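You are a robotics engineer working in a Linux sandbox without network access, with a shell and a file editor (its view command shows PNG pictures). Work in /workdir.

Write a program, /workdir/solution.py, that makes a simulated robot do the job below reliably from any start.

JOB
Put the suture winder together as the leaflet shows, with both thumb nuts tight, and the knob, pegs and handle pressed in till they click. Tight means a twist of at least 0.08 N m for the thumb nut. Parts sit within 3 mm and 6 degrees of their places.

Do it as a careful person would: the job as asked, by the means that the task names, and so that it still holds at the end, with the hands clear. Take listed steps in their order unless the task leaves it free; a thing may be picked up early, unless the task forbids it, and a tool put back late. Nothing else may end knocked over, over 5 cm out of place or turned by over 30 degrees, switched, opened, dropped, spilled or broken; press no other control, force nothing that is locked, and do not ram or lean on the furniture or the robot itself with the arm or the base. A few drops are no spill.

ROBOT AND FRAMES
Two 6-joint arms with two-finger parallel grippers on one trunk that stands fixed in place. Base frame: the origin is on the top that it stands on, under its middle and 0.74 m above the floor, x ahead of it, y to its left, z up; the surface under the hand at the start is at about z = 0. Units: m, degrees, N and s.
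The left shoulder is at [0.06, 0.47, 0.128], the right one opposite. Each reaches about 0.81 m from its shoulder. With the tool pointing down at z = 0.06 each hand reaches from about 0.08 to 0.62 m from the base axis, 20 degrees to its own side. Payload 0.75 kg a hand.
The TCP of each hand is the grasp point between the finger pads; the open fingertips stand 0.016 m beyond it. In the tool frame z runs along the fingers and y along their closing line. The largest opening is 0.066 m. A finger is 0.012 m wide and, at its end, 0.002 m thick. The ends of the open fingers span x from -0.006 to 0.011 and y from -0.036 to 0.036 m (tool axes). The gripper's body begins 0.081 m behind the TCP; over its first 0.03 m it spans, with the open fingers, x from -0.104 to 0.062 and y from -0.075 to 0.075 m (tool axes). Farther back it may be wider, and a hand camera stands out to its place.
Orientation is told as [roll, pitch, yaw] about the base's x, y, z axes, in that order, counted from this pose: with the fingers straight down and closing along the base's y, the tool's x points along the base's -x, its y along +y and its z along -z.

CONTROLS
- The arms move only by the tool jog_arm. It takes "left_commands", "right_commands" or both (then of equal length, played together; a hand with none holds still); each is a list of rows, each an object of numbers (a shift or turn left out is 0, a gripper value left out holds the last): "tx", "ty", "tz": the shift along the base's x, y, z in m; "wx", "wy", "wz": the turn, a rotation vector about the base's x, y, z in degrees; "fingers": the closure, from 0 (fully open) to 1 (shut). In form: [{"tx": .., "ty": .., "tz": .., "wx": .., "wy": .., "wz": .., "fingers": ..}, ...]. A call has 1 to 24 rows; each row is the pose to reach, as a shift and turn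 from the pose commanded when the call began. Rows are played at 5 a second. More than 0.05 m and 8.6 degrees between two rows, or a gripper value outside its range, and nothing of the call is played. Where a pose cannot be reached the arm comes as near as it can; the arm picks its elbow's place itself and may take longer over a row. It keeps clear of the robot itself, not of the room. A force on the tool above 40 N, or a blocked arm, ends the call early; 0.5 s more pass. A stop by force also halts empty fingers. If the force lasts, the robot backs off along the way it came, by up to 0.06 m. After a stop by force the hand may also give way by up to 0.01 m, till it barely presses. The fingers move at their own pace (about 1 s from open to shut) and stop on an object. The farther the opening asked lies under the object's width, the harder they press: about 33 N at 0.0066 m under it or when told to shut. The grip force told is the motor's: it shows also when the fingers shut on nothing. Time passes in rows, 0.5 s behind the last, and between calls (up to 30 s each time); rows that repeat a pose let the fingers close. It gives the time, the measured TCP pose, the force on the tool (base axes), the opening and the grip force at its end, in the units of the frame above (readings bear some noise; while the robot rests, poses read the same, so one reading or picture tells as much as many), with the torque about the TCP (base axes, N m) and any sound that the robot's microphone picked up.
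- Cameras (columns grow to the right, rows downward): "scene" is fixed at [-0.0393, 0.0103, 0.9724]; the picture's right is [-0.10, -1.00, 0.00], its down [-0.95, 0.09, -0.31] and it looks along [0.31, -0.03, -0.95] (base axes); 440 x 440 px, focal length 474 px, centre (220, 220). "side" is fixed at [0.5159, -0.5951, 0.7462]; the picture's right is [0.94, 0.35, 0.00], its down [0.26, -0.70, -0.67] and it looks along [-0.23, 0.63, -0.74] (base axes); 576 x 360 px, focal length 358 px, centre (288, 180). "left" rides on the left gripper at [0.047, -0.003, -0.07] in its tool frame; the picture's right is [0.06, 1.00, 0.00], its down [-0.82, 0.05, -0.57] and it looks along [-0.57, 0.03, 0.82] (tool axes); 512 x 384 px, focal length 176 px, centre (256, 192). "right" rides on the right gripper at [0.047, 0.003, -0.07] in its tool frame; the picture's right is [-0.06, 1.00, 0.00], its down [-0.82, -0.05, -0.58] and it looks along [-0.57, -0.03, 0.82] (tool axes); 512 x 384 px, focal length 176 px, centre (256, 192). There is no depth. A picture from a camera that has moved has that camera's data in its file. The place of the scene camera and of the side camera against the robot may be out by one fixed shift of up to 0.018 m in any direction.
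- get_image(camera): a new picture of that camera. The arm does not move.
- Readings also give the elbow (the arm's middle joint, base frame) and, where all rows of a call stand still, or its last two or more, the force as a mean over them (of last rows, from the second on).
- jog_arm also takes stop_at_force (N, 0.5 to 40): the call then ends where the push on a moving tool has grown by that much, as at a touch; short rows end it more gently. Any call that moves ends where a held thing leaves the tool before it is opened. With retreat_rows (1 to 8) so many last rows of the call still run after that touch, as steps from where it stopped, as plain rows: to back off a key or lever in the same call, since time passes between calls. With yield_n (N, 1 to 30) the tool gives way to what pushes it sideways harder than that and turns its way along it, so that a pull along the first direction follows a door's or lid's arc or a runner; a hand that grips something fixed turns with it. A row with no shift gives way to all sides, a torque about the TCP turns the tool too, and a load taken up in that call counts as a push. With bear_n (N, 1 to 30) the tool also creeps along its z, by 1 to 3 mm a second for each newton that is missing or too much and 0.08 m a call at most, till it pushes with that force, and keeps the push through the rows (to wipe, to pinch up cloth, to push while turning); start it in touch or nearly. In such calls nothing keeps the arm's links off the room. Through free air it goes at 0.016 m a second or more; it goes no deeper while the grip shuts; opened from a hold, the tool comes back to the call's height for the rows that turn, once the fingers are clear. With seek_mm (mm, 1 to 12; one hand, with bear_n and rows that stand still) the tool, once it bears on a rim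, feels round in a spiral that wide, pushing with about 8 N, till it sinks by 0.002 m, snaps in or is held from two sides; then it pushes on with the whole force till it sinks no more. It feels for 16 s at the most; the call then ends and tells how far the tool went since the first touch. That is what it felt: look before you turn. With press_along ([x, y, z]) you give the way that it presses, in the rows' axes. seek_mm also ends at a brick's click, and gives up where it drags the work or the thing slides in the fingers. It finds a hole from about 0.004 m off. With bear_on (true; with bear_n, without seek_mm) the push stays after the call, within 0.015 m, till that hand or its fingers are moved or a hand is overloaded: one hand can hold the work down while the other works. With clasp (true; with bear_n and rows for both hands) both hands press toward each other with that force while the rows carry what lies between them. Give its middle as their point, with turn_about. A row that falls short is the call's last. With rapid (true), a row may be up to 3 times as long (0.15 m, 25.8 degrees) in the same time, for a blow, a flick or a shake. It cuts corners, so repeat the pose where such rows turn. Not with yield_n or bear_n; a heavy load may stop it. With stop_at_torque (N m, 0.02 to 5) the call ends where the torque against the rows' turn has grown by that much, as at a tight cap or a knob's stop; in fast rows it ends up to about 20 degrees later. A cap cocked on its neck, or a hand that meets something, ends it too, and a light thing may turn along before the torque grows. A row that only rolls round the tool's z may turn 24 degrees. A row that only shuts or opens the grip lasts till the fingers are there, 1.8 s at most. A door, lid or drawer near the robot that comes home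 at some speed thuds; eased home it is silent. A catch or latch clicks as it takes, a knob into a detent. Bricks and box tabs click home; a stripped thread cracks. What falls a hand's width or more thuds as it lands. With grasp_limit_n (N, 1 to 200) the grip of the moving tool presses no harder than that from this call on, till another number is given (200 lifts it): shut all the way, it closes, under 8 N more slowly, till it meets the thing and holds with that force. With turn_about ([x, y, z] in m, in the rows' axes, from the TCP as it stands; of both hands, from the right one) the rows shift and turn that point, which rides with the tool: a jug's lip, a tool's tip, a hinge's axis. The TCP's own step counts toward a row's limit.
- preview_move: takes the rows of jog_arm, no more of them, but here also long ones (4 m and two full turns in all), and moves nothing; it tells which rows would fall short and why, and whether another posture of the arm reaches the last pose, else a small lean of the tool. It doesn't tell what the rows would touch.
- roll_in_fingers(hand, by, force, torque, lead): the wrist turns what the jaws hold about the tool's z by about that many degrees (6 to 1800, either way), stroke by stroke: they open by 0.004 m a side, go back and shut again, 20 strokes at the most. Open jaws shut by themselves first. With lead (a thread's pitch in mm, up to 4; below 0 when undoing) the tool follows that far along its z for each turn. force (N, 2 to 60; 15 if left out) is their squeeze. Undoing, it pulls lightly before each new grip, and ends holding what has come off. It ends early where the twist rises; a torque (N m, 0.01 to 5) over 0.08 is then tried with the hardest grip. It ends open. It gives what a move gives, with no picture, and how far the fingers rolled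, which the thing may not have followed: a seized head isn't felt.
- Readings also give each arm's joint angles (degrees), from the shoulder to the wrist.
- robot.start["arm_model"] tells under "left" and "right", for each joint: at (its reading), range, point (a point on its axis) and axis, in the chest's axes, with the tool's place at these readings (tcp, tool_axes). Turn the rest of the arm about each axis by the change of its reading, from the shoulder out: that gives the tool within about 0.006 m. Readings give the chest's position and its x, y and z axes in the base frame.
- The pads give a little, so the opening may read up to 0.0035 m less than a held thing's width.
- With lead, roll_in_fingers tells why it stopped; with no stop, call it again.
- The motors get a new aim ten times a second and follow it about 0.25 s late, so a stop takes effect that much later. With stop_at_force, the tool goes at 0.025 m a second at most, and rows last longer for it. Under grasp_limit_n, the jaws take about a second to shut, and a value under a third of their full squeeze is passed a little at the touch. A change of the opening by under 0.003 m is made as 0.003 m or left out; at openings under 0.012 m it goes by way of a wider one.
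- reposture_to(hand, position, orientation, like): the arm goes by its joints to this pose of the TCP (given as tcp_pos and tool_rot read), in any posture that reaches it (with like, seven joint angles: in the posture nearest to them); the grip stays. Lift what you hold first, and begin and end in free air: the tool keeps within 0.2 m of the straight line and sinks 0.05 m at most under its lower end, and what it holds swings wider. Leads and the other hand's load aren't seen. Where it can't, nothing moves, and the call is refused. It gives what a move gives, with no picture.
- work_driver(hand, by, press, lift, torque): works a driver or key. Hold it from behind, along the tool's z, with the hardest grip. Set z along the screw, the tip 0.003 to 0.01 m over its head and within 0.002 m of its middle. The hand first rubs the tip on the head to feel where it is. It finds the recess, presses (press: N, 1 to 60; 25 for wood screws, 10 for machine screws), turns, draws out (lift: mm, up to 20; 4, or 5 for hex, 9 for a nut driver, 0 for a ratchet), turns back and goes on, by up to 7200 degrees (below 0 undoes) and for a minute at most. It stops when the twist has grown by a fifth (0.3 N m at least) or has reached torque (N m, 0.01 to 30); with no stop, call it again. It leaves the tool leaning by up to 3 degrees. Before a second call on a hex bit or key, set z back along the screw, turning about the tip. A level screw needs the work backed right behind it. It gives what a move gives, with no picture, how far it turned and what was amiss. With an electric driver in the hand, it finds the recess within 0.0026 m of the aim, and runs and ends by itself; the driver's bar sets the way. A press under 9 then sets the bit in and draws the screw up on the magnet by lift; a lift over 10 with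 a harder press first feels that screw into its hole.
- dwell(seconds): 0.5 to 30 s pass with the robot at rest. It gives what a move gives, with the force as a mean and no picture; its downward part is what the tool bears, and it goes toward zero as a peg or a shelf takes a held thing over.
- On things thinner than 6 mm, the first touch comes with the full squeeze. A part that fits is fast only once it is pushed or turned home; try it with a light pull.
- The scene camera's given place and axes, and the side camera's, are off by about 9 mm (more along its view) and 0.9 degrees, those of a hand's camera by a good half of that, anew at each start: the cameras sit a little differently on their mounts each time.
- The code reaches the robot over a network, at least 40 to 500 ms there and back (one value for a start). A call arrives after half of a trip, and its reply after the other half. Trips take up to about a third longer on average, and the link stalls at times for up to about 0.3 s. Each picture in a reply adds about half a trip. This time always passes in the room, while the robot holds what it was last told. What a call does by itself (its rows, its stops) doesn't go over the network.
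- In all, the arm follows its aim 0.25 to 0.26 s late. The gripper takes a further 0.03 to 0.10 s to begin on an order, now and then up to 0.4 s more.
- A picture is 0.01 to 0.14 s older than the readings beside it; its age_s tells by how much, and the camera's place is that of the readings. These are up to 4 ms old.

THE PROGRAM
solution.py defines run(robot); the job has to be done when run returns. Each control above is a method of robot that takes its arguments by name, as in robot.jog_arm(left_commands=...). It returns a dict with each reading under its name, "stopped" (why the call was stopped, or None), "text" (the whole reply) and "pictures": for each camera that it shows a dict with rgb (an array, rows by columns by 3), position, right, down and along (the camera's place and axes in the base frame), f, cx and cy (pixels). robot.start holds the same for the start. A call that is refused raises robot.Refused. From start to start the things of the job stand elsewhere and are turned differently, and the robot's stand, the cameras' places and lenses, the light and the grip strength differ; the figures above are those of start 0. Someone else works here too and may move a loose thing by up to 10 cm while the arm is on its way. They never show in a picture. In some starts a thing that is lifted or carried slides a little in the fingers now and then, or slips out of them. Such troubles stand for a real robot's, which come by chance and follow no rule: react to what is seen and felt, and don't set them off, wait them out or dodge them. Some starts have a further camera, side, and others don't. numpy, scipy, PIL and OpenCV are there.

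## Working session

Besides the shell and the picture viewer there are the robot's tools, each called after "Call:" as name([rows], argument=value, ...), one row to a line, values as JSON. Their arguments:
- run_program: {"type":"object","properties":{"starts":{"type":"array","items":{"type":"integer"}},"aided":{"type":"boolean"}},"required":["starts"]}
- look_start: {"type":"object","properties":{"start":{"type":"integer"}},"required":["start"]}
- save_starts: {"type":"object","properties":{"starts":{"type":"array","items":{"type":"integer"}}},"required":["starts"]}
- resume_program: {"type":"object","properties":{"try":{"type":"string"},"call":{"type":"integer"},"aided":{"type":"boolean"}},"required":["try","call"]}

Start 0 reads:
time: 0.0
left_tcp_pos: [0.3459, 0.2352, 0.2317]
left_tool_rot: [0.4, 0.4, 0.0]
left_force: [-0.2, 0.7, -0.1]
left_ft_torque: [0.04, 0.02, -0.01]
left_opening: 0.066
left_finger_force: 0.1
left_joint angles: [39.4, 2.4, 0.0, 86.4, 0.0, 91.8, 39.3]
left_elbow: [0.116, 0.4239, 0.425]
right_tcp_pos: [0.2822, -0.0674, 0.2734]
right_tool_rot: [-0.7, 0.4, 0.0]
right_force: [-0.9, -0.7, 0.0]
right_ft_torque: [-0.01, -0.01, -0.01]
right_opening: 0.066
right_finger_force: 0.0
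right_joint angles: [61.1, 24.5, 0.0, 46.6, 0.0, 109.6, 61.0]
right_elbow: [0.146, -0.3142, 0.376]
chest position: [0.0, 0.0001, 0.1282]
chest axes: [[1.0, -0.0002, 0.0], [0.0002, 1.0, 0.0], [0.0, 0.0, 1.0]]
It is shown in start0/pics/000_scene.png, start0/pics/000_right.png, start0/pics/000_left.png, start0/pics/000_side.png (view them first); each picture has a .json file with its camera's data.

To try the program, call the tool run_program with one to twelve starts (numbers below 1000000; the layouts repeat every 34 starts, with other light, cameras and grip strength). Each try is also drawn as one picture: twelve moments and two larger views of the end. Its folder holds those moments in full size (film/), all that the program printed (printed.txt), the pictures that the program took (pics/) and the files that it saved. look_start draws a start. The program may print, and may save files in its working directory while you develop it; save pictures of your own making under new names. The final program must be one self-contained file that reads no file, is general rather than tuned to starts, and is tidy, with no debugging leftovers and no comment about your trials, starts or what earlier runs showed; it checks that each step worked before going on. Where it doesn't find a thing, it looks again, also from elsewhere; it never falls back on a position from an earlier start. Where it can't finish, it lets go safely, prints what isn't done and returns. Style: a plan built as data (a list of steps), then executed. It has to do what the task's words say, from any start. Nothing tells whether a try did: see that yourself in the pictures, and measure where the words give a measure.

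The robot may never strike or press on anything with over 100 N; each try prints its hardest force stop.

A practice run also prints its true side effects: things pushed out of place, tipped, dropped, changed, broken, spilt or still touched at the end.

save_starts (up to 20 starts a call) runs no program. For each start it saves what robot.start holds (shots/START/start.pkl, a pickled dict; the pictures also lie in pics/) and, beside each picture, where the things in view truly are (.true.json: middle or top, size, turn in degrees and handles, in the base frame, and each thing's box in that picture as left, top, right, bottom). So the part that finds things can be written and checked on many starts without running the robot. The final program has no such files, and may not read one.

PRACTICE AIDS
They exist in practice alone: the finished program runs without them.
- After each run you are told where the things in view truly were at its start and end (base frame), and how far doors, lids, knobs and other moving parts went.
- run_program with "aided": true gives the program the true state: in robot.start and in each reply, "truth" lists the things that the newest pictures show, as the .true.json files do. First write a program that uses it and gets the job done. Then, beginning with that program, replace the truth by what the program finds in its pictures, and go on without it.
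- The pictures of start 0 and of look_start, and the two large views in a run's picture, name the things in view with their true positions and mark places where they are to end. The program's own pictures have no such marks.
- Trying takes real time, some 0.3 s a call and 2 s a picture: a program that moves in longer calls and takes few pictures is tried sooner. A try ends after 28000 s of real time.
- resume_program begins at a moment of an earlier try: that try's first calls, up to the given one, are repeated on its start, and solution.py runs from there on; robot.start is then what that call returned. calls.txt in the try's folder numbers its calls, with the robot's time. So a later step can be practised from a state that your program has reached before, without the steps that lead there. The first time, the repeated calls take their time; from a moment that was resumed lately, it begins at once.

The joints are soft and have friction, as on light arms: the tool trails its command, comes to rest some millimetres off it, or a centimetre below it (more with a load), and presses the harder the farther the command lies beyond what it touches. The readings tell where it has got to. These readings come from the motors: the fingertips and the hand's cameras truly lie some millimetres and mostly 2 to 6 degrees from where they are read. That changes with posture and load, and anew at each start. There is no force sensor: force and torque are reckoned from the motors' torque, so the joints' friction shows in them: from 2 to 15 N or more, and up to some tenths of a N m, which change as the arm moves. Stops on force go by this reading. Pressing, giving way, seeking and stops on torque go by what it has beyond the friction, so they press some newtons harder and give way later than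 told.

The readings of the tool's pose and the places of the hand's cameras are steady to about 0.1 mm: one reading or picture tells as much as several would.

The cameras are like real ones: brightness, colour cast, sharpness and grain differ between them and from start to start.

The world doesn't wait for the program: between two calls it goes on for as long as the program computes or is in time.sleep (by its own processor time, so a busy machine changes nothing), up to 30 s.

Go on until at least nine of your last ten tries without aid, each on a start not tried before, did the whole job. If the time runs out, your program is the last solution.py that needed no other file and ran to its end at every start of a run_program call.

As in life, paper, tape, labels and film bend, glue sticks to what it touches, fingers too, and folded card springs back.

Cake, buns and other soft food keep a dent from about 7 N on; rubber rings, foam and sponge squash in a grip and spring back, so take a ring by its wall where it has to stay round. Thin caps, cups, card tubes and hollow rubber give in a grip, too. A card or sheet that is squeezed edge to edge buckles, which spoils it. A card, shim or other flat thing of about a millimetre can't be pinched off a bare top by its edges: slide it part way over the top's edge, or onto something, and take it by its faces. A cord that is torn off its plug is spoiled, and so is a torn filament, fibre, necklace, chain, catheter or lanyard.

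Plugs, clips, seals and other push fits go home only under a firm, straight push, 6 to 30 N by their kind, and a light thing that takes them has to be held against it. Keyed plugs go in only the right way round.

```bash
cd /workdir; ls -laR . | head -60; cat start0/pics/*.json; nproc; python3 -V; pip list 2>/dev/null
```

```text
.:
total 16
drwxr-xr-x  4 agent agent 4096 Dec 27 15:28 .
drwxr-xr-x 22 root  root  4096 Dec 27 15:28 ..
drwxr-xr-x  2 agent agent 4096 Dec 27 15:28 pics
drwxr-xr-x  3 agent agent 4096 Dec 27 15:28 start0

./pics:
total 8
drwxr-xr-x 2 agent agent 4096 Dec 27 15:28 .
drwxr-xr-x 4 agent agent 4096 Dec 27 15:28 ..

./start0:
total 12
drwxr-xr-x 3 agent agent 4096 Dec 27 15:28 .
drwxr-xr-x 4 agent agent 4096 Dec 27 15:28 ..
drwxr-xr-x 2 agent agent 4096 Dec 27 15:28 pics

./start0/pics:
total 1292
drwxr-xr-x 2 agent agent   4096 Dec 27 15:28 .
drwxr-xr-x 3 agent agent   4096 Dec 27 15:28 ..
-rw-r--r-- 1 agent agent    196 Jan  1  1970 000_left.json
-rw-r--r-- 1 agent agent 307339 Jan  1  1970 000_left.png
-rw-r--r-- 1 agent agent    201 Jan  1  1970 000_right.json
-rw-r--r-- 1 agent agent 314416 Jan  1  1970 000_right.png
-rw-r--r-- 1 agent agent    199 Jan  1  1970 000_scene.json
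-rw-r--r-- 1 agent agent 305449 Jan  1  1970 000_scene.png
-rw-r--r-- 1 agent agent    197 Jan  1  1970 000_side.json
-rw-r--r-- 1 agent agent 363402 Jan  1  1970 000_side.png
{"position": [0.2999, 0.2302, 0.3018], "right": [-0.0584, 0.9982, 0.0075], "down": [0.8223, 0.0438, 0.5673], "along": [0.566, 0.0393, -0.8235], "f": 176.0, "cx": 256.0, "cy": 192.0, "age_s": 0.03}{"position": [0.2352, -0.0634, 0.3447], "right": [0.0596, 0.9982, -0.0116], "down": [0.8213, -0.0424, 0.5688], "along": [0.5673, -0.0435, -0.8224], "f": 176.0, "cx": 256.0, "cy": 192.0, "age_s": 0.026}{"position": [-0.0393, 0.0103, 0.9724], "right": [-0.0959, -0.9954, 0.0], "down": [-0.946, 0.0912, -0.3111], "along": [0.3097, -0.0298, -0.9504], "f": 473.8, "cx": 220.0, "cy": 220.0, "age_s": 0.035}{"position": [0.5159, -0.5951, 0.7462], "right": [0.9369, 0.3495, 0.0], "down": [0.2597, -0.6963, -0.6691], "along": [-0.2339, 0.627, -0.7431], "f": 358.1, "cx": 288.0, "cy": 180.0, "age_s": 0.047}2
Python 3.13.15
```

View /workdir/start0/pics/000_scene.png

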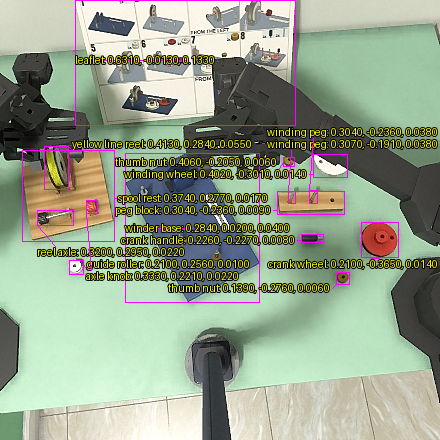

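View /workdir/start0/pics/000_right.png

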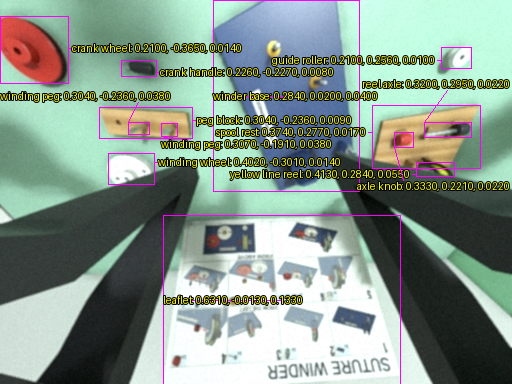

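View /workdir/start0/pics/000_left.png

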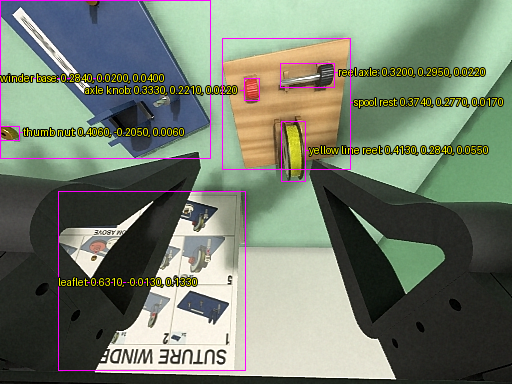

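View /workdir/start0/pics/000_side.png

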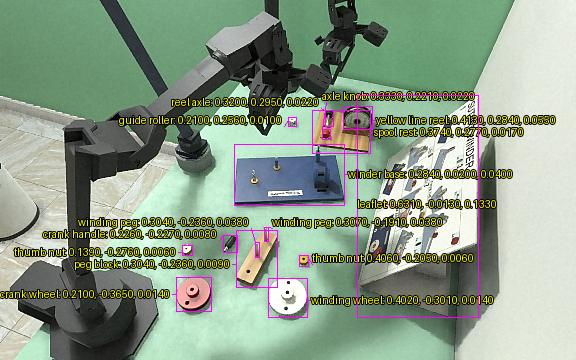

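Call:
save_starts(starts=[0,1,2,3,4,5,6,7,8,9,10,11,12,13,14,15,16,17,18,19])

```text
shots/0: start.pkl, pics/000_scene.true.json, pics/000_right.true.json, pics/000_left.true.json, pics/000_side.true.json
shots/1: start.pkl, pics/000_scene.true.json, pics/000_right.true.json, pics/000_left.true.json, pics/000_side.true.json
shots/2: start.pkl, pics/000_scene.true.json, pics/000_right.true.json, pics/000_left.true.json, pics/000_side.true.json
shots/3: start.pkl, pics/000_scene.true.json, pics/000_right.true.json, pics/000_left.true.json, pics/000_side.true.json
shots/4: start.pkl, pics/000_scene.true.json, pics/000_right.true.json, pics/000_left.true.json, pics/000_side.true.json
shots/5: start.pkl, pics/000_scene.true.json, pics/000_right.true.json, pics/000_left.true.json, pics/000_side.true.json
shots/6: start.pkl, pics/000_scene.true.json, pics/000_right.true.json, pics/000_left.true.json, pics/000_side.true.json
shots/7: start.pkl, pics/000_scene.true.json, pics/000_right.true.json, pics/000_left.true.json, pics/000_side.true.json
shots/8: start.pkl, pics/000_scene.true.json, pics/000_right.true.json, pics/000_left.true.json, pics/000_side.true.json
shots/9: start.pkl, pics/000_scene.true.json, pics/000_right.true.json, pics/000_left.true.json, pics/000_side.true.json
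shots/10: start.pkl, pics/000_scene.true.json, pics/000_right.true.json, pics/000_left.true.json, pics/000_side.true.json
shots/11: start.pkl, pics/000_scene.true.json, pics/000_right.true.json, pics/000_left.true.json, pics/000_side.true.json
shots/12: start.pkl, pics/000_scene.true.json, pics/000_right.true.json, pics/000_left.true.json, pics/000_side.true.json
shots/13: start.pkl, pics/000_scene.true.json, pics/000_right.true.json, pics/000_left.true.json, pics/000_side.true.json
shots/14: start.pkl, pics/000_scene.true.json, pics/000_right.true.json, pics/000_left.true.json, pics/000_side.true.json
shots/15: start.pkl, pics/000_scene.true.json, pics/000_right.true.json, pics/000_left.true.json, pics/000_side.true.json
shots/16: start.pkl, pics/000_scene.true.json, pics/000_right.true.json, pics/000_left.true.json, pics/000_side.true.json
shots/17: start.pkl, pics/000_scene.true.json, pics/000_right.true.json, pics/000_left.true.json, pics/000_side.true.json
shots/18: start.pkl, pics/000_scene.true.json, pics/000_right.true.json, pics/000_left.true.json, pics/000_side.true.json
shots/19: start.pkl, pics/000_scene.true.json, pics/000_right.true.json, pics/000_left.true.json, pics/000_side.true.json
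```

Call:
look_start(start=1)

```text
time: 0.0
left_tcp_pos: [0.294, 0.198, 0.2998]
left_tool_rot: [0.5, 0.4, -0.1]
left_force: [-0.4, -0.7, 0.5]
left_ft_torque: [0.04, 0.03, 0.0]
left_opening: 0.0661
left_finger_force: 0.1
left_joint angles: [49.3, 2.0, 0.0, 73.7, 0.0, 104.9, 49.1]
left_elbow: [0.1058, 0.4173, 0.426]
right_tcp_pos: [0.2819, -0.069, 0.2771]
right_tool_rot: [-0.5, 0.3, 0.0]
right_force: [-0.5, 0.7, -0.3]
right_ft_torque: [0.01, -0.03, -0.03]
right_opening: 0.0661
right_finger_force: 0.0
right_joint angles: [61.0, 24.3, 0.0, 46.3, 0.1, 110.1, 61.0]
right_elbow: [0.1461, -0.3149, 0.3769]
chest position: [-0.0001, 0.0, 0.1281]
chest axes: [[1.0, -0.0002, 0.0], [0.0002, 1.0, 0.0], [0.0, 0.0, 1.0]]
pictures: runs/002_start1/pics/000_scene.png, runs/002_start1/pics/000_right.png, runs/002_start1/pics/000_left.png, runs/002_start1/pics/000_side.png
```

Call:
save_starts(starts=[20,21,22,23,24,25,26,27,28,29,30,31,32,33])

```text
shots/20: start.pkl, pics/000_scene.true.json, pics/000_right.true.json, pics/000_left.true.json, pics/000_side.true.json
shots/21: start.pkl, pics/000_scene.true.json, pics/000_right.true.json, pics/000_left.true.json, pics/000_side.true.json
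shots/22: start.pkl, pics/000_scene.true.json, pics/000_right.true.json, pics/000_left.true.json, pics/000_side.true.json
shots/23: start.pkl, pics/000_scene.true.json, pics/000_right.true.json, pics/000_left.true.json, pics/000_side.true.json
shots/24: start.pkl, pics/000_scene.true.json, pics/000_right.true.json, pics/000_left.true.json, pics/000_side.true.json
shots/25: start.pkl, pics/000_scene.true.json, pics/000_right.true.json, pics/000_left.true.json, pics/000_side.true.json
shots/26: start.pkl, pics/000_scene.true.json, pics/000_right.true.json, pics/000_left.true.json, pics/000_side.true.json
shots/27: start.pkl, pics/000_scene.true.json, pics/000_right.true.json, pics/000_left.true.json, pics/000_side.true.json
shots/28: start.pkl, pics/000_scene.true.json, pics/000_right.true.json, pics/000_left.true.json, pics/000_side.true.json
shots/29: start.pkl, pics/000_scene.true.json, pics/000_right.true.json, pics/000_left.true.json, pics/000_side.true.json
shots/30: start.pkl, pics/000_scene.true.json, pics/000_right.true.json, pics/000_left.true.json, pics/000_side.true.json
shots/31: start.pkl, pics/000_scene.true.json, pics/000_right.true.json, pics/000_left.true.json, pics/000_side.true.json
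shots/32: start.pkl, pics/000_scene.true.json, pics/000_right.true.json, pics/000_left.true.json, pics/000_side.true.json
shots/33: start.pkl, pics/000_scene.true.json, pics/000_right.true.json, pics/000_left.true.json, pics/000_side.true.json
```

```bash
cd /workdir; mkdir -p tools tmp; cat > tools/mont.py <<'E'
import pickle,numpy as np,cv2,sys
from PIL import Image
def load(s): return pickle.load(open(f'/workdir/shots/{s}/start.pkl','rb'))
if __name__=='__main__':
    for k in range(3):
        ims=[]
        for s in range(12*k,12*k+12):
            if s>33: ims.append(np.zeros((440,440,3),np.uint8)); continue
            im=load(s)['pictures']['scene']['rgb'].copy()
            im=cv2.resize(im,(440,440))
            cv2.putText(im,str(s),(5,430),0,1,(255,0,0),2)
            ims.append(im)
        Image.fromarray(np.vstack([np.hstack(ims[i*4:i*4+4]) for i in range(3)])).save(f'tmp/m{k}.png')
E
python3 tools/mont.py; python3 - <<'E'
import json,pickle
for s in range(34):
    d=pickle.load(open(f'/workdir/shots/{s}/start.pkl','rb'))
    print(s,{k:(v['rgb'].shape[:2],v['f']) for k,v in d['pictures'].items()},d['pictures']['scene']['position'],d['left_tcp_pos'],d['right_tcp_pos'],d['arm_model']['left']['point'][0])
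E
```

```text
0 {'scene': ((440, 440), 473.8), 'right': ((384, 512), 176.0), 'left': ((384, 512), 176.0), 'side': ((360, 576), 358.1)} [-0.0393  0.0103  0.9724] [0.3459, 0.2352, 0.2317] [0.2822, -0.0674, 0.2734] [0.06, 0.47, -0.048]
1 {'scene': ((440, 440), 508.3), 'right': ((384, 512), 176.0), 'left': ((384, 512), 176.0), 'side': ((360, 576), 490.9)} [ 0.0326 -0.2646  1.0196] [0.294, 0.198, 0.2998] [0.2819, -0.069, 0.2771] [0.06, 0.47, -0.048]
2 {'scene': ((440, 440), 412.6), 'right': ((384, 512), 176.0), 'left': ((384, 512), 176.0), 'side': ((360, 576), 384.3)} [0.4772 0.0213 1.1056] [0.3376, 0.2475, 0.2322] [0.3471, -0.0712, 0.2304] [0.06, 0.47, -0.048]
3 {'scene': ((440, 440), 604.4), 'right': ((384, 512), 176.0), 'left': ((384, 512), 176.0), 'side': ((360, 576), 489.4)} [-0.1504 -0.1772  1.4169] [0.2768, 0.0883, 0.273] [0.3269, -0.1358, 0.2292] [0.06, 0.47, -0.048]
4 {'scene': ((440, 440), 604.4), 'right': ((384, 512), 176.0), 'left': ((384, 512), 176.0), 'side': ((360, 576), 485.8)} [0.4167 0.0276 1.4453] [0.3293, 0.1317, 0.2302] [0.3285, -0.1324, 0.2306] [0.06, 0.47, -0.048]
5 {'scene': ((440, 440), 430.0), 'right': ((384, 512), 176.0), 'left': ((384, 512), 176.0), 'side': ((360, 576), 494.5)} [ 0.087  -0.1186  1.0569] [0.3245, 0.1429, 0.2305] [0.3208, -0.1503, 0.2308] [0.06, 0.47, -0.048]
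6 {'scene': ((440, 440), 584.8), 'right': ((384, 512), 176.0), 'left': ((384, 512), 176.0), 'side': ((360, 576), 494.5)} [ 0.1232 -0.1161  1.4754] [0.3178, 0.1578, 0.231] [0.3442, -0.0827, 0.23] [0.06, 0.47, -0.048]
7 {'scene': ((440, 440), 604.4), 'right': ((384, 512), 176.0), 'left': ((384, 512), 176.0), 'side': ((360, 576), 494.5)} [-0.1843 -0.1044  1.3462] [0.311, 0.1697, 0.2318] [0.3364, -0.1105, 0.2308] [0.06, 0.47, -0.048]
8 {'scene': ((440, 440), 468.5), 'right': ((384, 512), 176.0), 'left': ((384, 512), 176.0), 'side': ((360, 576), 415.3)} [ 0.0336 -0.1272  1.0819] [0.342, 0.0941, 0.2291] [0.3254, -0.1403, 0.2302] [0.06, 0.47, -0.048]
9 {'scene': ((440, 440), 598.9), 'right': ((384, 512), 176.0), 'left': ((384, 512), 176.0), 'side': ((360, 576), 447.7)} [ 0.3962 -0.0069  1.4494] [0.306, 0.1789, 0.2891] [0.2772, -0.0856, 0.2646] [0.06, 0.47, -0.048]
10 {'scene': ((440, 440), 406.7), 'right': ((384, 512), 176.0), 'left': ((384, 512), 176.0), 'side': ((360, 576), 494.5)} [ 0.3999 -0.2455  1.0721] [0.3454, 0.0786, 0.2296] [0.3648, -0.2805, 0.2645] [0.06, 0.47, -0.048]
11 {'scene': ((440, 440), 604.4), 'right': ((384, 512), 176.0), 'left': ((384, 512), 176.0), 'side': ((360, 576), 494.5)} [-0.1689  0.1361  1.2726] [0.2813, 0.0736, 0.2725] [0.321, -0.1506, 0.231] [0.06, 0.47, -0.048]
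12 {'scene': ((440, 440), 485.0), 'right': ((384, 512), 176.0), 'left': ((384, 512), 176.0), 'side': ((360, 576), 417.1)} [ 0.0812 -0.0294  1.1199] [0.3423, 0.2413, 0.232] [0.348, -0.0663, 0.2291] [0.06, 0.47, -0.048]
13 {'scene': ((440, 440), 415.0), 'right': ((384, 512), 176.0), 'left': ((384, 512), 176.0), 'side': ((360, 576), 464.3)} [ 0.0054 -0.1633  1.1034] [0.3242, 0.1428, 0.2298] [0.3116, -0.1682, 0.2302] [0.06, 0.47, -0.048]
14 {'scene': ((440, 440), 600.2), 'right': ((384, 512), 176.0), 'left': ((384, 512), 176.0), 'side': ((360, 576), 494.5)} [0.474  0.0584 1.383 ] [0.2981, 0.1919, 0.2689] [0.3461, -0.0762, 0.2305] [0.06, 0.47, -0.048]
15 {'scene': ((440, 440), 604.1), 'right': ((384, 512), 176.0), 'left': ((384, 512), 176.0), 'side': ((360, 576), 494.5)} [0.455  0.0463 1.4593] [0.3228, 0.1465, 0.231] [0.3271, -0.1349, 0.2526] [0.06, 0.47, -0.048]
16 {'scene': ((440, 440), 604.4), 'right': ((384, 512), 176.0), 'left': ((384, 512), 176.0), 'side': ((360, 576), 494.5)} [-0.1412  0.1142  1.3968] [0.3308, 0.2564, 0.2829] [0.3408, -0.0951, 0.2291] [0.06, 0.47, -0.048]
17 {'scene': ((440, 440), 539.4), 'right': ((384, 512), 176.0), 'left': ((384, 512), 176.0), 'side': ((360, 576), 381.3)} [ 0.002  -0.0153  0.9968] [0.3491, 0.0628, 0.2296] [0.3537, -0.2233, 0.2315] [0.06, 0.47, -0.048]
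18 {'scene': ((440, 440), 486.8), 'right': ((384, 512), 176.0), 'left': ((384, 512), 176.0), 'side': ((360, 576), 494.5)} [ 0.5599 -0.0998  1.0674] [0.3394, 0.1005, 0.2297] [0.3026, -0.1852, 0.3002] [0.06, 0.47, -0.048]
19 {'scene': ((440, 440), 585.6), 'right': ((384, 512), 176.0), 'left': ((384, 512), 176.0), 'side': ((360, 576), 370.8)} [-0.2099 -0.0743  1.3636] [0.2905, 0.2033, 0.2858] [0.3479, -0.0677, 0.2294] [0.06, 0.47, -0.048]
20 {'scene': ((440, 440), 438.2), 'right': ((384, 512), 176.0), 'left': ((384, 512), 176.0), 'side': ((360, 576), 451.4)} [-0.044  -0.1654  1.0727] [0.3237, 0.1443, 0.2305] [0.325, -0.1407, 0.2766] [0.06, 0.47, -0.048]
21 {'scene': ((440, 440), 397.7), 'right': ((384, 512), 176.0), 'left': ((384, 512), 176.0), 'side': ((360, 576), 425.8)} [ 0.1469 -0.1536  1.0551] [0.3093, 0.1732, 0.2737] [0.3297, -0.1301, 0.2555] [0.06, 0.47, -0.048]
22 {'scene': ((440, 440), 391.6), 'right': ((384, 512), 176.0), 'left': ((384, 512), 176.0), 'side': ((360, 576), 481.0)} [ 0.0669 -0.9328  0.5197] [0.3212, 0.1493, 0.23] [0.3443, -0.082, 0.2291] [0.06, 0.47, -0.048]
23 {'scene': ((440, 440), 593.4), 'right': ((384, 512), 176.0), 'left': ((384, 512), 176.0), 'side': ((360, 576), 494.5)} [-0.0782 -0.2174  1.3755] [0.3299, 0.1297, 0.2305] [0.33, -0.1285, 0.231] [0.06, 0.47, -0.048]
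24 {'scene': ((440, 440), 604.4), 'right': ((384, 512), 176.0), 'left': ((384, 512), 176.0), 'side': ((360, 576), 494.5)} [0.1414 0.2195 1.4235] [0.3008, 0.1879, 0.2715] [0.3418, -0.093, 0.2288] [0.06, 0.47, -0.048]
25 {'scene': ((440, 440), 531.7), 'right': ((384, 512), 176.0), 'left': ((384, 512), 176.0), 'side': ((360, 576), 494.5)} [0.414  0.2115 1.4234] [0.3318, 0.2556, 0.2705] [0.2899, -0.0117, 0.2293] [0.06, 0.47, -0.048]
26 {'scene': ((440, 440), 396.3), 'right': ((384, 512), 176.0), 'left': ((384, 512), 176.0), 'side': ((360, 576), 494.5)} [ 0.4612 -0.0065  1.128 ] [0.3379, 0.1082, 0.2704] [0.3192, -0.1541, 0.231] [0.06, 0.47, -0.048]
27 {'scene': ((440, 440), 443.2), 'right': ((384, 512), 176.0), 'left': ((384, 512), 176.0), 'side': ((360, 576), 468.1)} [ 0.1668 -0.0837  1.1605] [0.3875, 0.3122, 0.2305] [0.3521, -0.0423, 0.2278] [0.06, 0.47, -0.048]
28 {'scene': ((440, 440), 544.2), 'right': ((384, 512), 176.0), 'left': ((384, 512), 176.0), 'side': ((360, 576), 485.8)} [0.0309 0.0198 1.0339] [0.3265, 0.1386, 0.2312] [0.3411, -0.0953, 0.2304] [0.06, 0.47, -0.048]
29 {'scene': ((440, 440), 443.0), 'right': ((384, 512), 176.0), 'left': ((384, 512), 176.0), 'side': ((360, 576), 494.5)} [ 0.3607 -0.044   1.1577] [0.3101, 0.1714, 0.2313] [0.3329, -0.1196, 0.2302] [0.06, 0.47, -0.048]
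30 {'scene': ((440, 440), 604.4), 'right': ((384, 512), 176.0), 'left': ((384, 512), 176.0), 'side': ((360, 576), 494.5)} [0.2747 0.1687 1.3782] [0.3271, 0.137, 0.2502] [0.3399, -0.0988, 0.229] [0.06, 0.47, -0.048]
31 {'scene': ((440, 440), 550.6), 'right': ((384, 512), 176.0), 'left': ((384, 512), 176.0), 'side': ((360, 576), 494.5)} [ 0.5504 -0.1153  1.4338] [0.2778, 0.2204, 0.3261] [0.3527, -0.037, 0.2297] [0.06, 0.47, -0.048]
32 {'scene': ((440, 440), 604.4), 'right': ((384, 512), 176.0), 'left': ((384, 512), 176.0), 'side': ((360, 576), 494.5)} [-0.1219 -0.0703  1.4014] [0.3413, 0.2415, 0.231] [0.3473, -0.0716, 0.2286] [0.06, 0.47, -0.048]
33 {'scene': ((440, 440), 517.6), 'right': ((384, 512), 176.0), 'left': ((384, 512), 176.0), 'side': ((360, 576), 405.1)} [-0.0454 -0.1364  1.0863] [0.3305, 0.1284, 0.2313] [0.3267, -0.1373, 0.2305] [0.06, 0.47, -0.048]
```

View /workdir/tmp/m0.png

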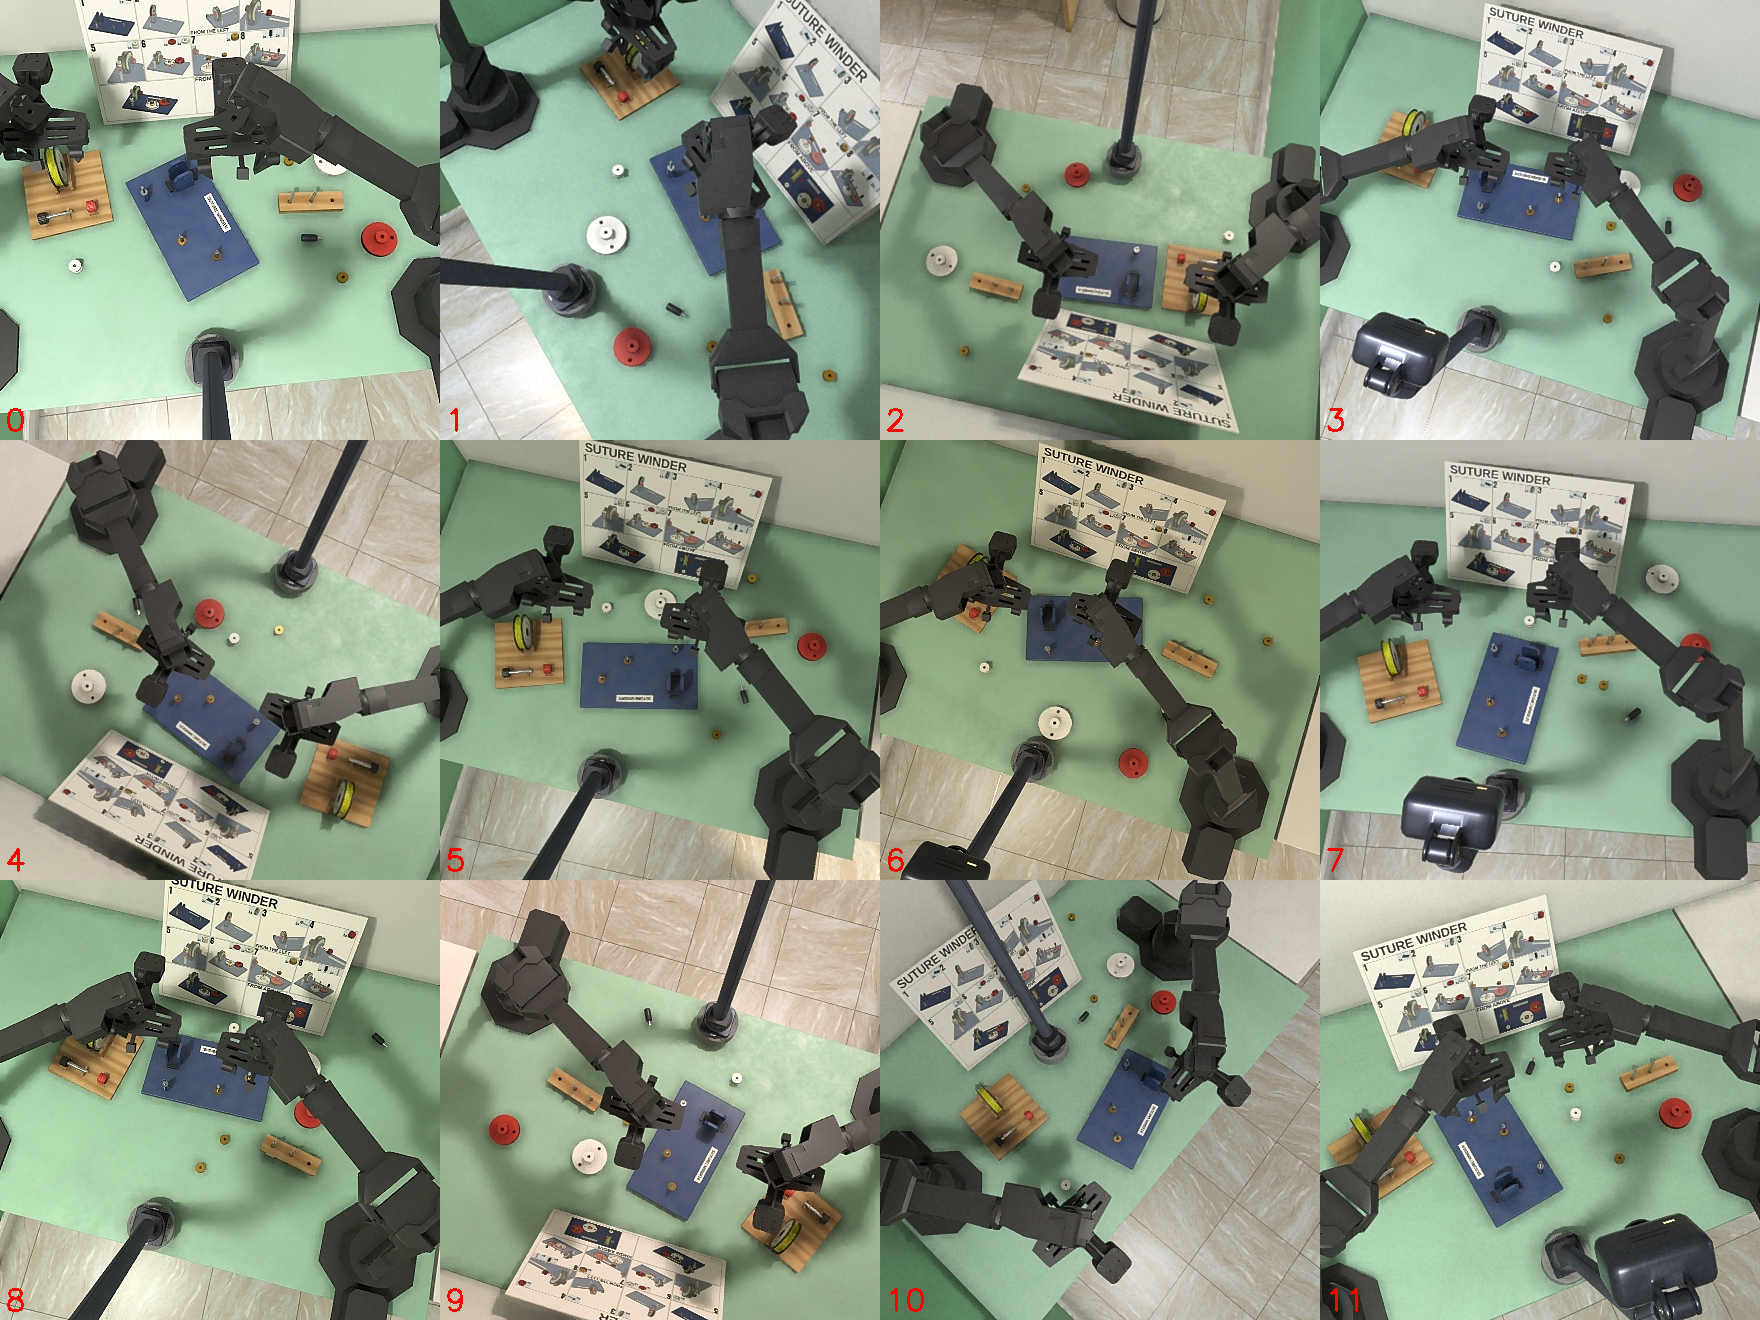

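```bash
cd /workdir; cat > tools/tr.py <<'E'
import json,glob
def truth(s):
    out={}
    for f in sorted(glob.glob(f'/workdir/shots/{s}/pics/*.true.json')):
        for t in json.load(open(f))['things']:
            out[(t['name'],tuple(t['centre']))]=t
    return list(out.values())
E
python3 - <<'E'
import sys; sys.path.insert(0,'tools')
from tr import truth
names=['winder base','spool rest','yellow line reel','reel axle','axle knob','guide roller','winding wheel','crank wheel','thumb nut','crank handle','peg block','leaflet']
for s in range(34):
    T=truth(s)
    o=[]
    for n in names:
        for t in T:
            if t['name']==n: o.append(f"{n.split()[-1][:4] if 'wheel' not in n else n[:4]}({t['centre'][0]*1000:.0f},{t['centre'][1]*1000:.0f}"+(f",{t['yaw']:.0f}" if n in('winder base','spool rest','crank handle','peg block') else '')+")")
    print(s,' '.join(o))
sz={}
for s in range(34):
    for t in truth(s): sz.setdefault(t['name'],set()).add((tuple(t['size']),t['tilt'],t['centre'][2]))
for k,v in sz.items(): print(k,v)
E
```

```text
0 base(284,20,-157) rest(374,277,-81) reel(413,284) axle(320,295) knob(333,221) roll(210,256) wind(402,-301) cran(210,-365) nut(139,-276) nut(406,-205) hand(226,-227,171) bloc(304,-236,-93) leaf(631,-13)
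1 base(351,6,-98) rest(370,368,-88) reel(410,369) axle(319,392) knob(323,317) roll(217,171) wind(122,62) cran(46,-157) nut(175,-241) nut(328,-405) hand(156,-147,-154) bloc(333,-247,-107) leaf(583,8)
2 base(314,-3,-86) rest(288,252,-87) reel(328,254) axle(237,275) knob(242,201) roll(155,317) wind(374,-419) cran(63,-120) nut(129,-252) nut(581,-297) hand(218,-219,-113) bloc(408,-260,-92) leaf(532,105)
3 base(345,9,-85) rest(388,322,-94) reel(428,320) axle(339,351) knob(336,277) roll(198,-123) wind(453,-228) cran(497,-383) nut(118,-277) nut(342,-224) hand(386,-359,-80) bloc(237,-231,-63) leaf(633,-8)
4 base(406,-24,-101) rest(394,320,-82) reel(433,325) axle(341,338) knob(352,264) roll(211,-61) wind(470,-319) cran(183,-142) nut(193,-279) nut(143,25) hand(247,-307,131) bloc(315,-312,-91) leaf(632,-15)
5 base(255,-32,102) rest(248,254,-72) reel(286,266) axle(193,262) knob(218,192) roll(406,91) wind(448,-40) cran(428,-440) nut(157,-249) nut(573,-257) hand(268,-295,-64) bloc(444,-303,-70) leaf(632,-15)
6 base(350,-18,-73) rest(361,290,-105) reel(399,280) axle(319,328) knob(301,255) roll(180,187) wind(104,-22) cran(70,-235) nut(517,-293) nut(461,-466) hand(204,-278,142) bloc(356,-291,-98) leaf(611,-29)
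7 base(233,9,169) rest(254,270,-70) reel(291,284) axle(198,277) knob(225,207) roll(424,-24) wind(564,-346) cran(385,-425) nut(275,-210) nut(287,-159) hand(207,-279,-136) bloc(377,-216,-79) leaf(611,-26)
8 base(366,-32,-89) rest(348,243,-101) reel(387,235) axle(304,278) knob(291,204) roll(494,-61) wind(441,-246) cran(335,-284) nut(148,-68) nut(224,-106) hand(556,-414,-30) bloc(226,-260,-102) leaf(633,-68)
9 base(310,21,-11) rest(394,306,-112) reel(431,291) axle(356,348) knob(330,278) roll(112,85) wind(396,-191) cran(398,-405) nut(193,-170) nut(287,-131) hand(32,-163,119) bloc(255,-274,-105) leaf(629,-21)
10 base(274,14,-77) rest(39,-224,84) reel(0,-220) axle(86,-255) knob(93,-181) roll(286,-249) wind(-22,322) cran(148,313) nut(-10,191) nut(-246,353) hand(7,124,4) bloc(110,174,101)
11 base(268,51,9) rest(355,291,-75) reel(394,301) axle(300,302) knob(321,231) roll(286,-143) wind(463,-262) cran(208,-356) nut(354,-157) nut(157,-193) hand(437,-96,51) bloc(320,-343,-87) leaf(632,-15)
12 base(422,57,90) rest(404,347,-100) reel(444,340) axle(360,381) knob(348,307) roll(195,94) wind(455,-180) cran(500,-339) nut(111,-160) nut(218,-157) hand(273,2,-26) bloc(329,-189,-89) leaf(630,36)
13 base(401,-34,-95) rest(246,240,-107) reel(284,228) axle(206,279) knob(185,207) roll(202,-5) wind(501,-289) cran(507,-448) nut(107,-248) nut(423,-324) hand(237,-143,66) bloc(320,-292,-86) leaf(625,-3)
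14 base(283,-52,7) rest(383,227,-114) reel(419,210) axle(348,270) knob(318,202) roll(396,369) wind(426,-246) cran(129,-267) nut(315,-191) hand(190,-386,-75) bloc(312,-303,-90) leaf(620,-18)
15 base(356,32,165) rest(420,307,-86) reel(460,310) axle(369,329) knob(375,255) roll(141,-29) wind(544,-322) cran(433,-361) nut(355,-423) nut(123,-143) hand(453,-225,149) bloc(341,-176,-115) leaf(632,-15)
16 base(271,-15,-90) rest(319,275,-90) reel(359,275) axle(269,300) knob(271,226) roll(172,261) wind(70,-104) cran(56,-322) nut(388,-64) nut(307,-273) hand(514,-352,-51) bloc(222,-313,-70) leaf(523,-18)
17 base(263,-40,7) rest(327,217,-86) reel(367,220) axle(275,239) knob(282,165) roll(446,-38) wind(391,-205) cran(77,-253) nut(341,-293) nut(198,-234) hand(537,-283,-37) bloc(260,-308,-93) leaf(582,-15)
18 base(403,19,-90) rest(398,309,-95) reel(438,305) axle(350,339) knob(345,265) roll(259,-154) wind(540,-347) cran(48,-129) nut(318,-174) nut(406,-392) hand(455,-258,-108) bloc(329,-317,-106) leaf(621,-35)
19 base(320,13,-104) rest(344,304,-103) reel(383,295) axle(301,339) knob(286,266) roll(154,215) wind(432,-294) cran(401,-460) nut(170,-253) nut(160,-329) hand(632,-266,34) bloc(318,-269,-88) leaf(600,-7)
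20 base(222,-46,-160) rest(245,262,-74) reel(284,272) axle(190,273) knob(212,201) roll(324,118) wind(437,-251) cran(545,-408) nut(194,-351) nut(411,-341) hand(548,-267,-76) bloc(330,-314,-88) leaf(625,-11)
21 base(368,5,-93) rest(323,286,-107) reel(361,275) axle(282,326) knob(262,254) roll(105,59) wind(140,-232) cran(392,-304) nut(193,120) nut(216,27) hand(259,-422,-123) bloc(278,-238,-101) leaf(575,7)
22 base(350,-5,-82) rest(379,321,-84) reel(419,325) axle(327,342) knob(335,268) roll(117,148) wind(393,-246) cran(518,-374) nut(463,-203) nut(331,-430) hand(153,-165,-136) bloc(278,-288,-53) leaf(631,27)
23 base(409,19,86) rest(384,316,-92) reel(424,314) axle(335,344) knob(334,269) roll(269,-53) wind(480,-238) cran(582,-308) nut(323,-175) nut(166,-8) hand(223,-293,-9) bloc(369,-336,-116) leaf(634,-14)
24 base(322,30,-95) rest(365,344,-75) reel(404,354) axle(310,355) knob(330,284) roll(187,91) wind(430,-292) cran(90,-287) nut(447,-19) nut(124,24) hand(251,-182,10) bloc(282,-286,-90) leaf(582,35)
25 base(232,14,91) rest(421,270,-96) reel(460,266) axle(373,300) knob(368,226) roll(297,394) wind(547,-250) cran(382,-418) nut(357,31) nut(451,-63) hand(244,-305,-100) bloc(393,-207,-74) leaf(632,34)
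26 base(412,-48,86) rest(389,315,-125) reel(422,292) axle(363,365) knob(321,303) roll(235,-52) wind(235,-202) cran(442,-479) nut(429,-251) nut(551,-266) hand(174,-35,-53) bloc(353,-287,-73) leaf(632,-15)
27 base(358,-15,-90) rest(388,289,-119) reel(423,269) axle(357,335) knob(322,270) roll(165,218) wind(556,-252) cran(509,-459) nut(210,82) nut(274,-358) hand(414,-211,133) bloc(224,-233,-88) leaf(625,32)
28 base(377,1,-87) rest(394,262,-89) reel(434,263) axle(343,286) knob(346,212) roll(271,186) wind(179,-88) cran(619,-274) nut(274,-247) nut(307,-186) hand(229,-280,19) bloc(358,-294,-96) leaf(610,-3)
29 base(271,-34,100) rest(401,296,-118) reel(436,278) axle(368,342) knob(335,276) roll(176,276) wind(453,-187) cran(503,-427) nut(409,-380) nut(376,-283) hand(210,-309,-123) bloc(301,-329,-86) leaf(632,-38)
30 base(410,-27,-93) rest(348,301,-120) reel(383,281) axle(318,348) knob(282,282) roll(255,154) wind(138,-88) cran(80,-272) nut(231,62) nut(330,-228) hand(235,-283,159) bloc(399,-267,-104) leaf(635,-2)
31 base(244,61,-179) rest(372,283,-84) reel(412,287) axle(320,303) knob(329,229) roll(123,193) wind(114,-192) cran(569,-337) nut(228,-433) nut(229,-283) hand(239,-198,-76) bloc(360,-251,-73) leaf(602,-27)
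32 base(358,-2,-94) rest(388,266,-100) reel(428,259) axle(344,300) knob(332,226) roll(254,196) wind(160,-45) cran(194,-243) nut(493,-181) nut(481,-275) hand(494,-446,146) bloc(291,-274,-104) leaf(632,-15)
33 base(374,-18,-75) rest(377,289,-73) reel(415,301) axle(321,299) knob(345,228) roll(117,9) wind(430,-243) cran(423,-342) nut(501,-305) nut(150,-139) hand(559,-341,20) bloc(303,-317,-77) leaf(630,-53)
winder base {((0.29, 0.165, 0.08), 0, 0.04)}
yellow line reel {((0.089, 0.089, 0.021), 90, 0.055)}
reel axle {((0.024, 0.024, 0.069), 90, 0.022)}
guide roller {((0.024, 0.024, 0.02), 0, 0.01)}
winding wheel {((0.082, 0.082, 0.028), 0, 0.014)}
crank wheel {((0.072, 0.072, 0.028), 0, 0.014)}
axle knob {((0.024, 0.024, 0.018), 90, 0.022)}
thumb nut {((0.022, 0.022, 0.012), 0, 0.006)}
winding peg {((0.007, 0.007, 0.062), 0, 0.038)}
crank handle {((0.016, 0.016, 0.044), 90, 0.008)}
spool rest {((0.17, 0.17, 0.034), 0, 0.017)}
peg block {((0.135, 0.04, 0.018), 0, 0.009)}
leaflet {((0.42, 0.193, 0.265), 0, 0.133)}
```

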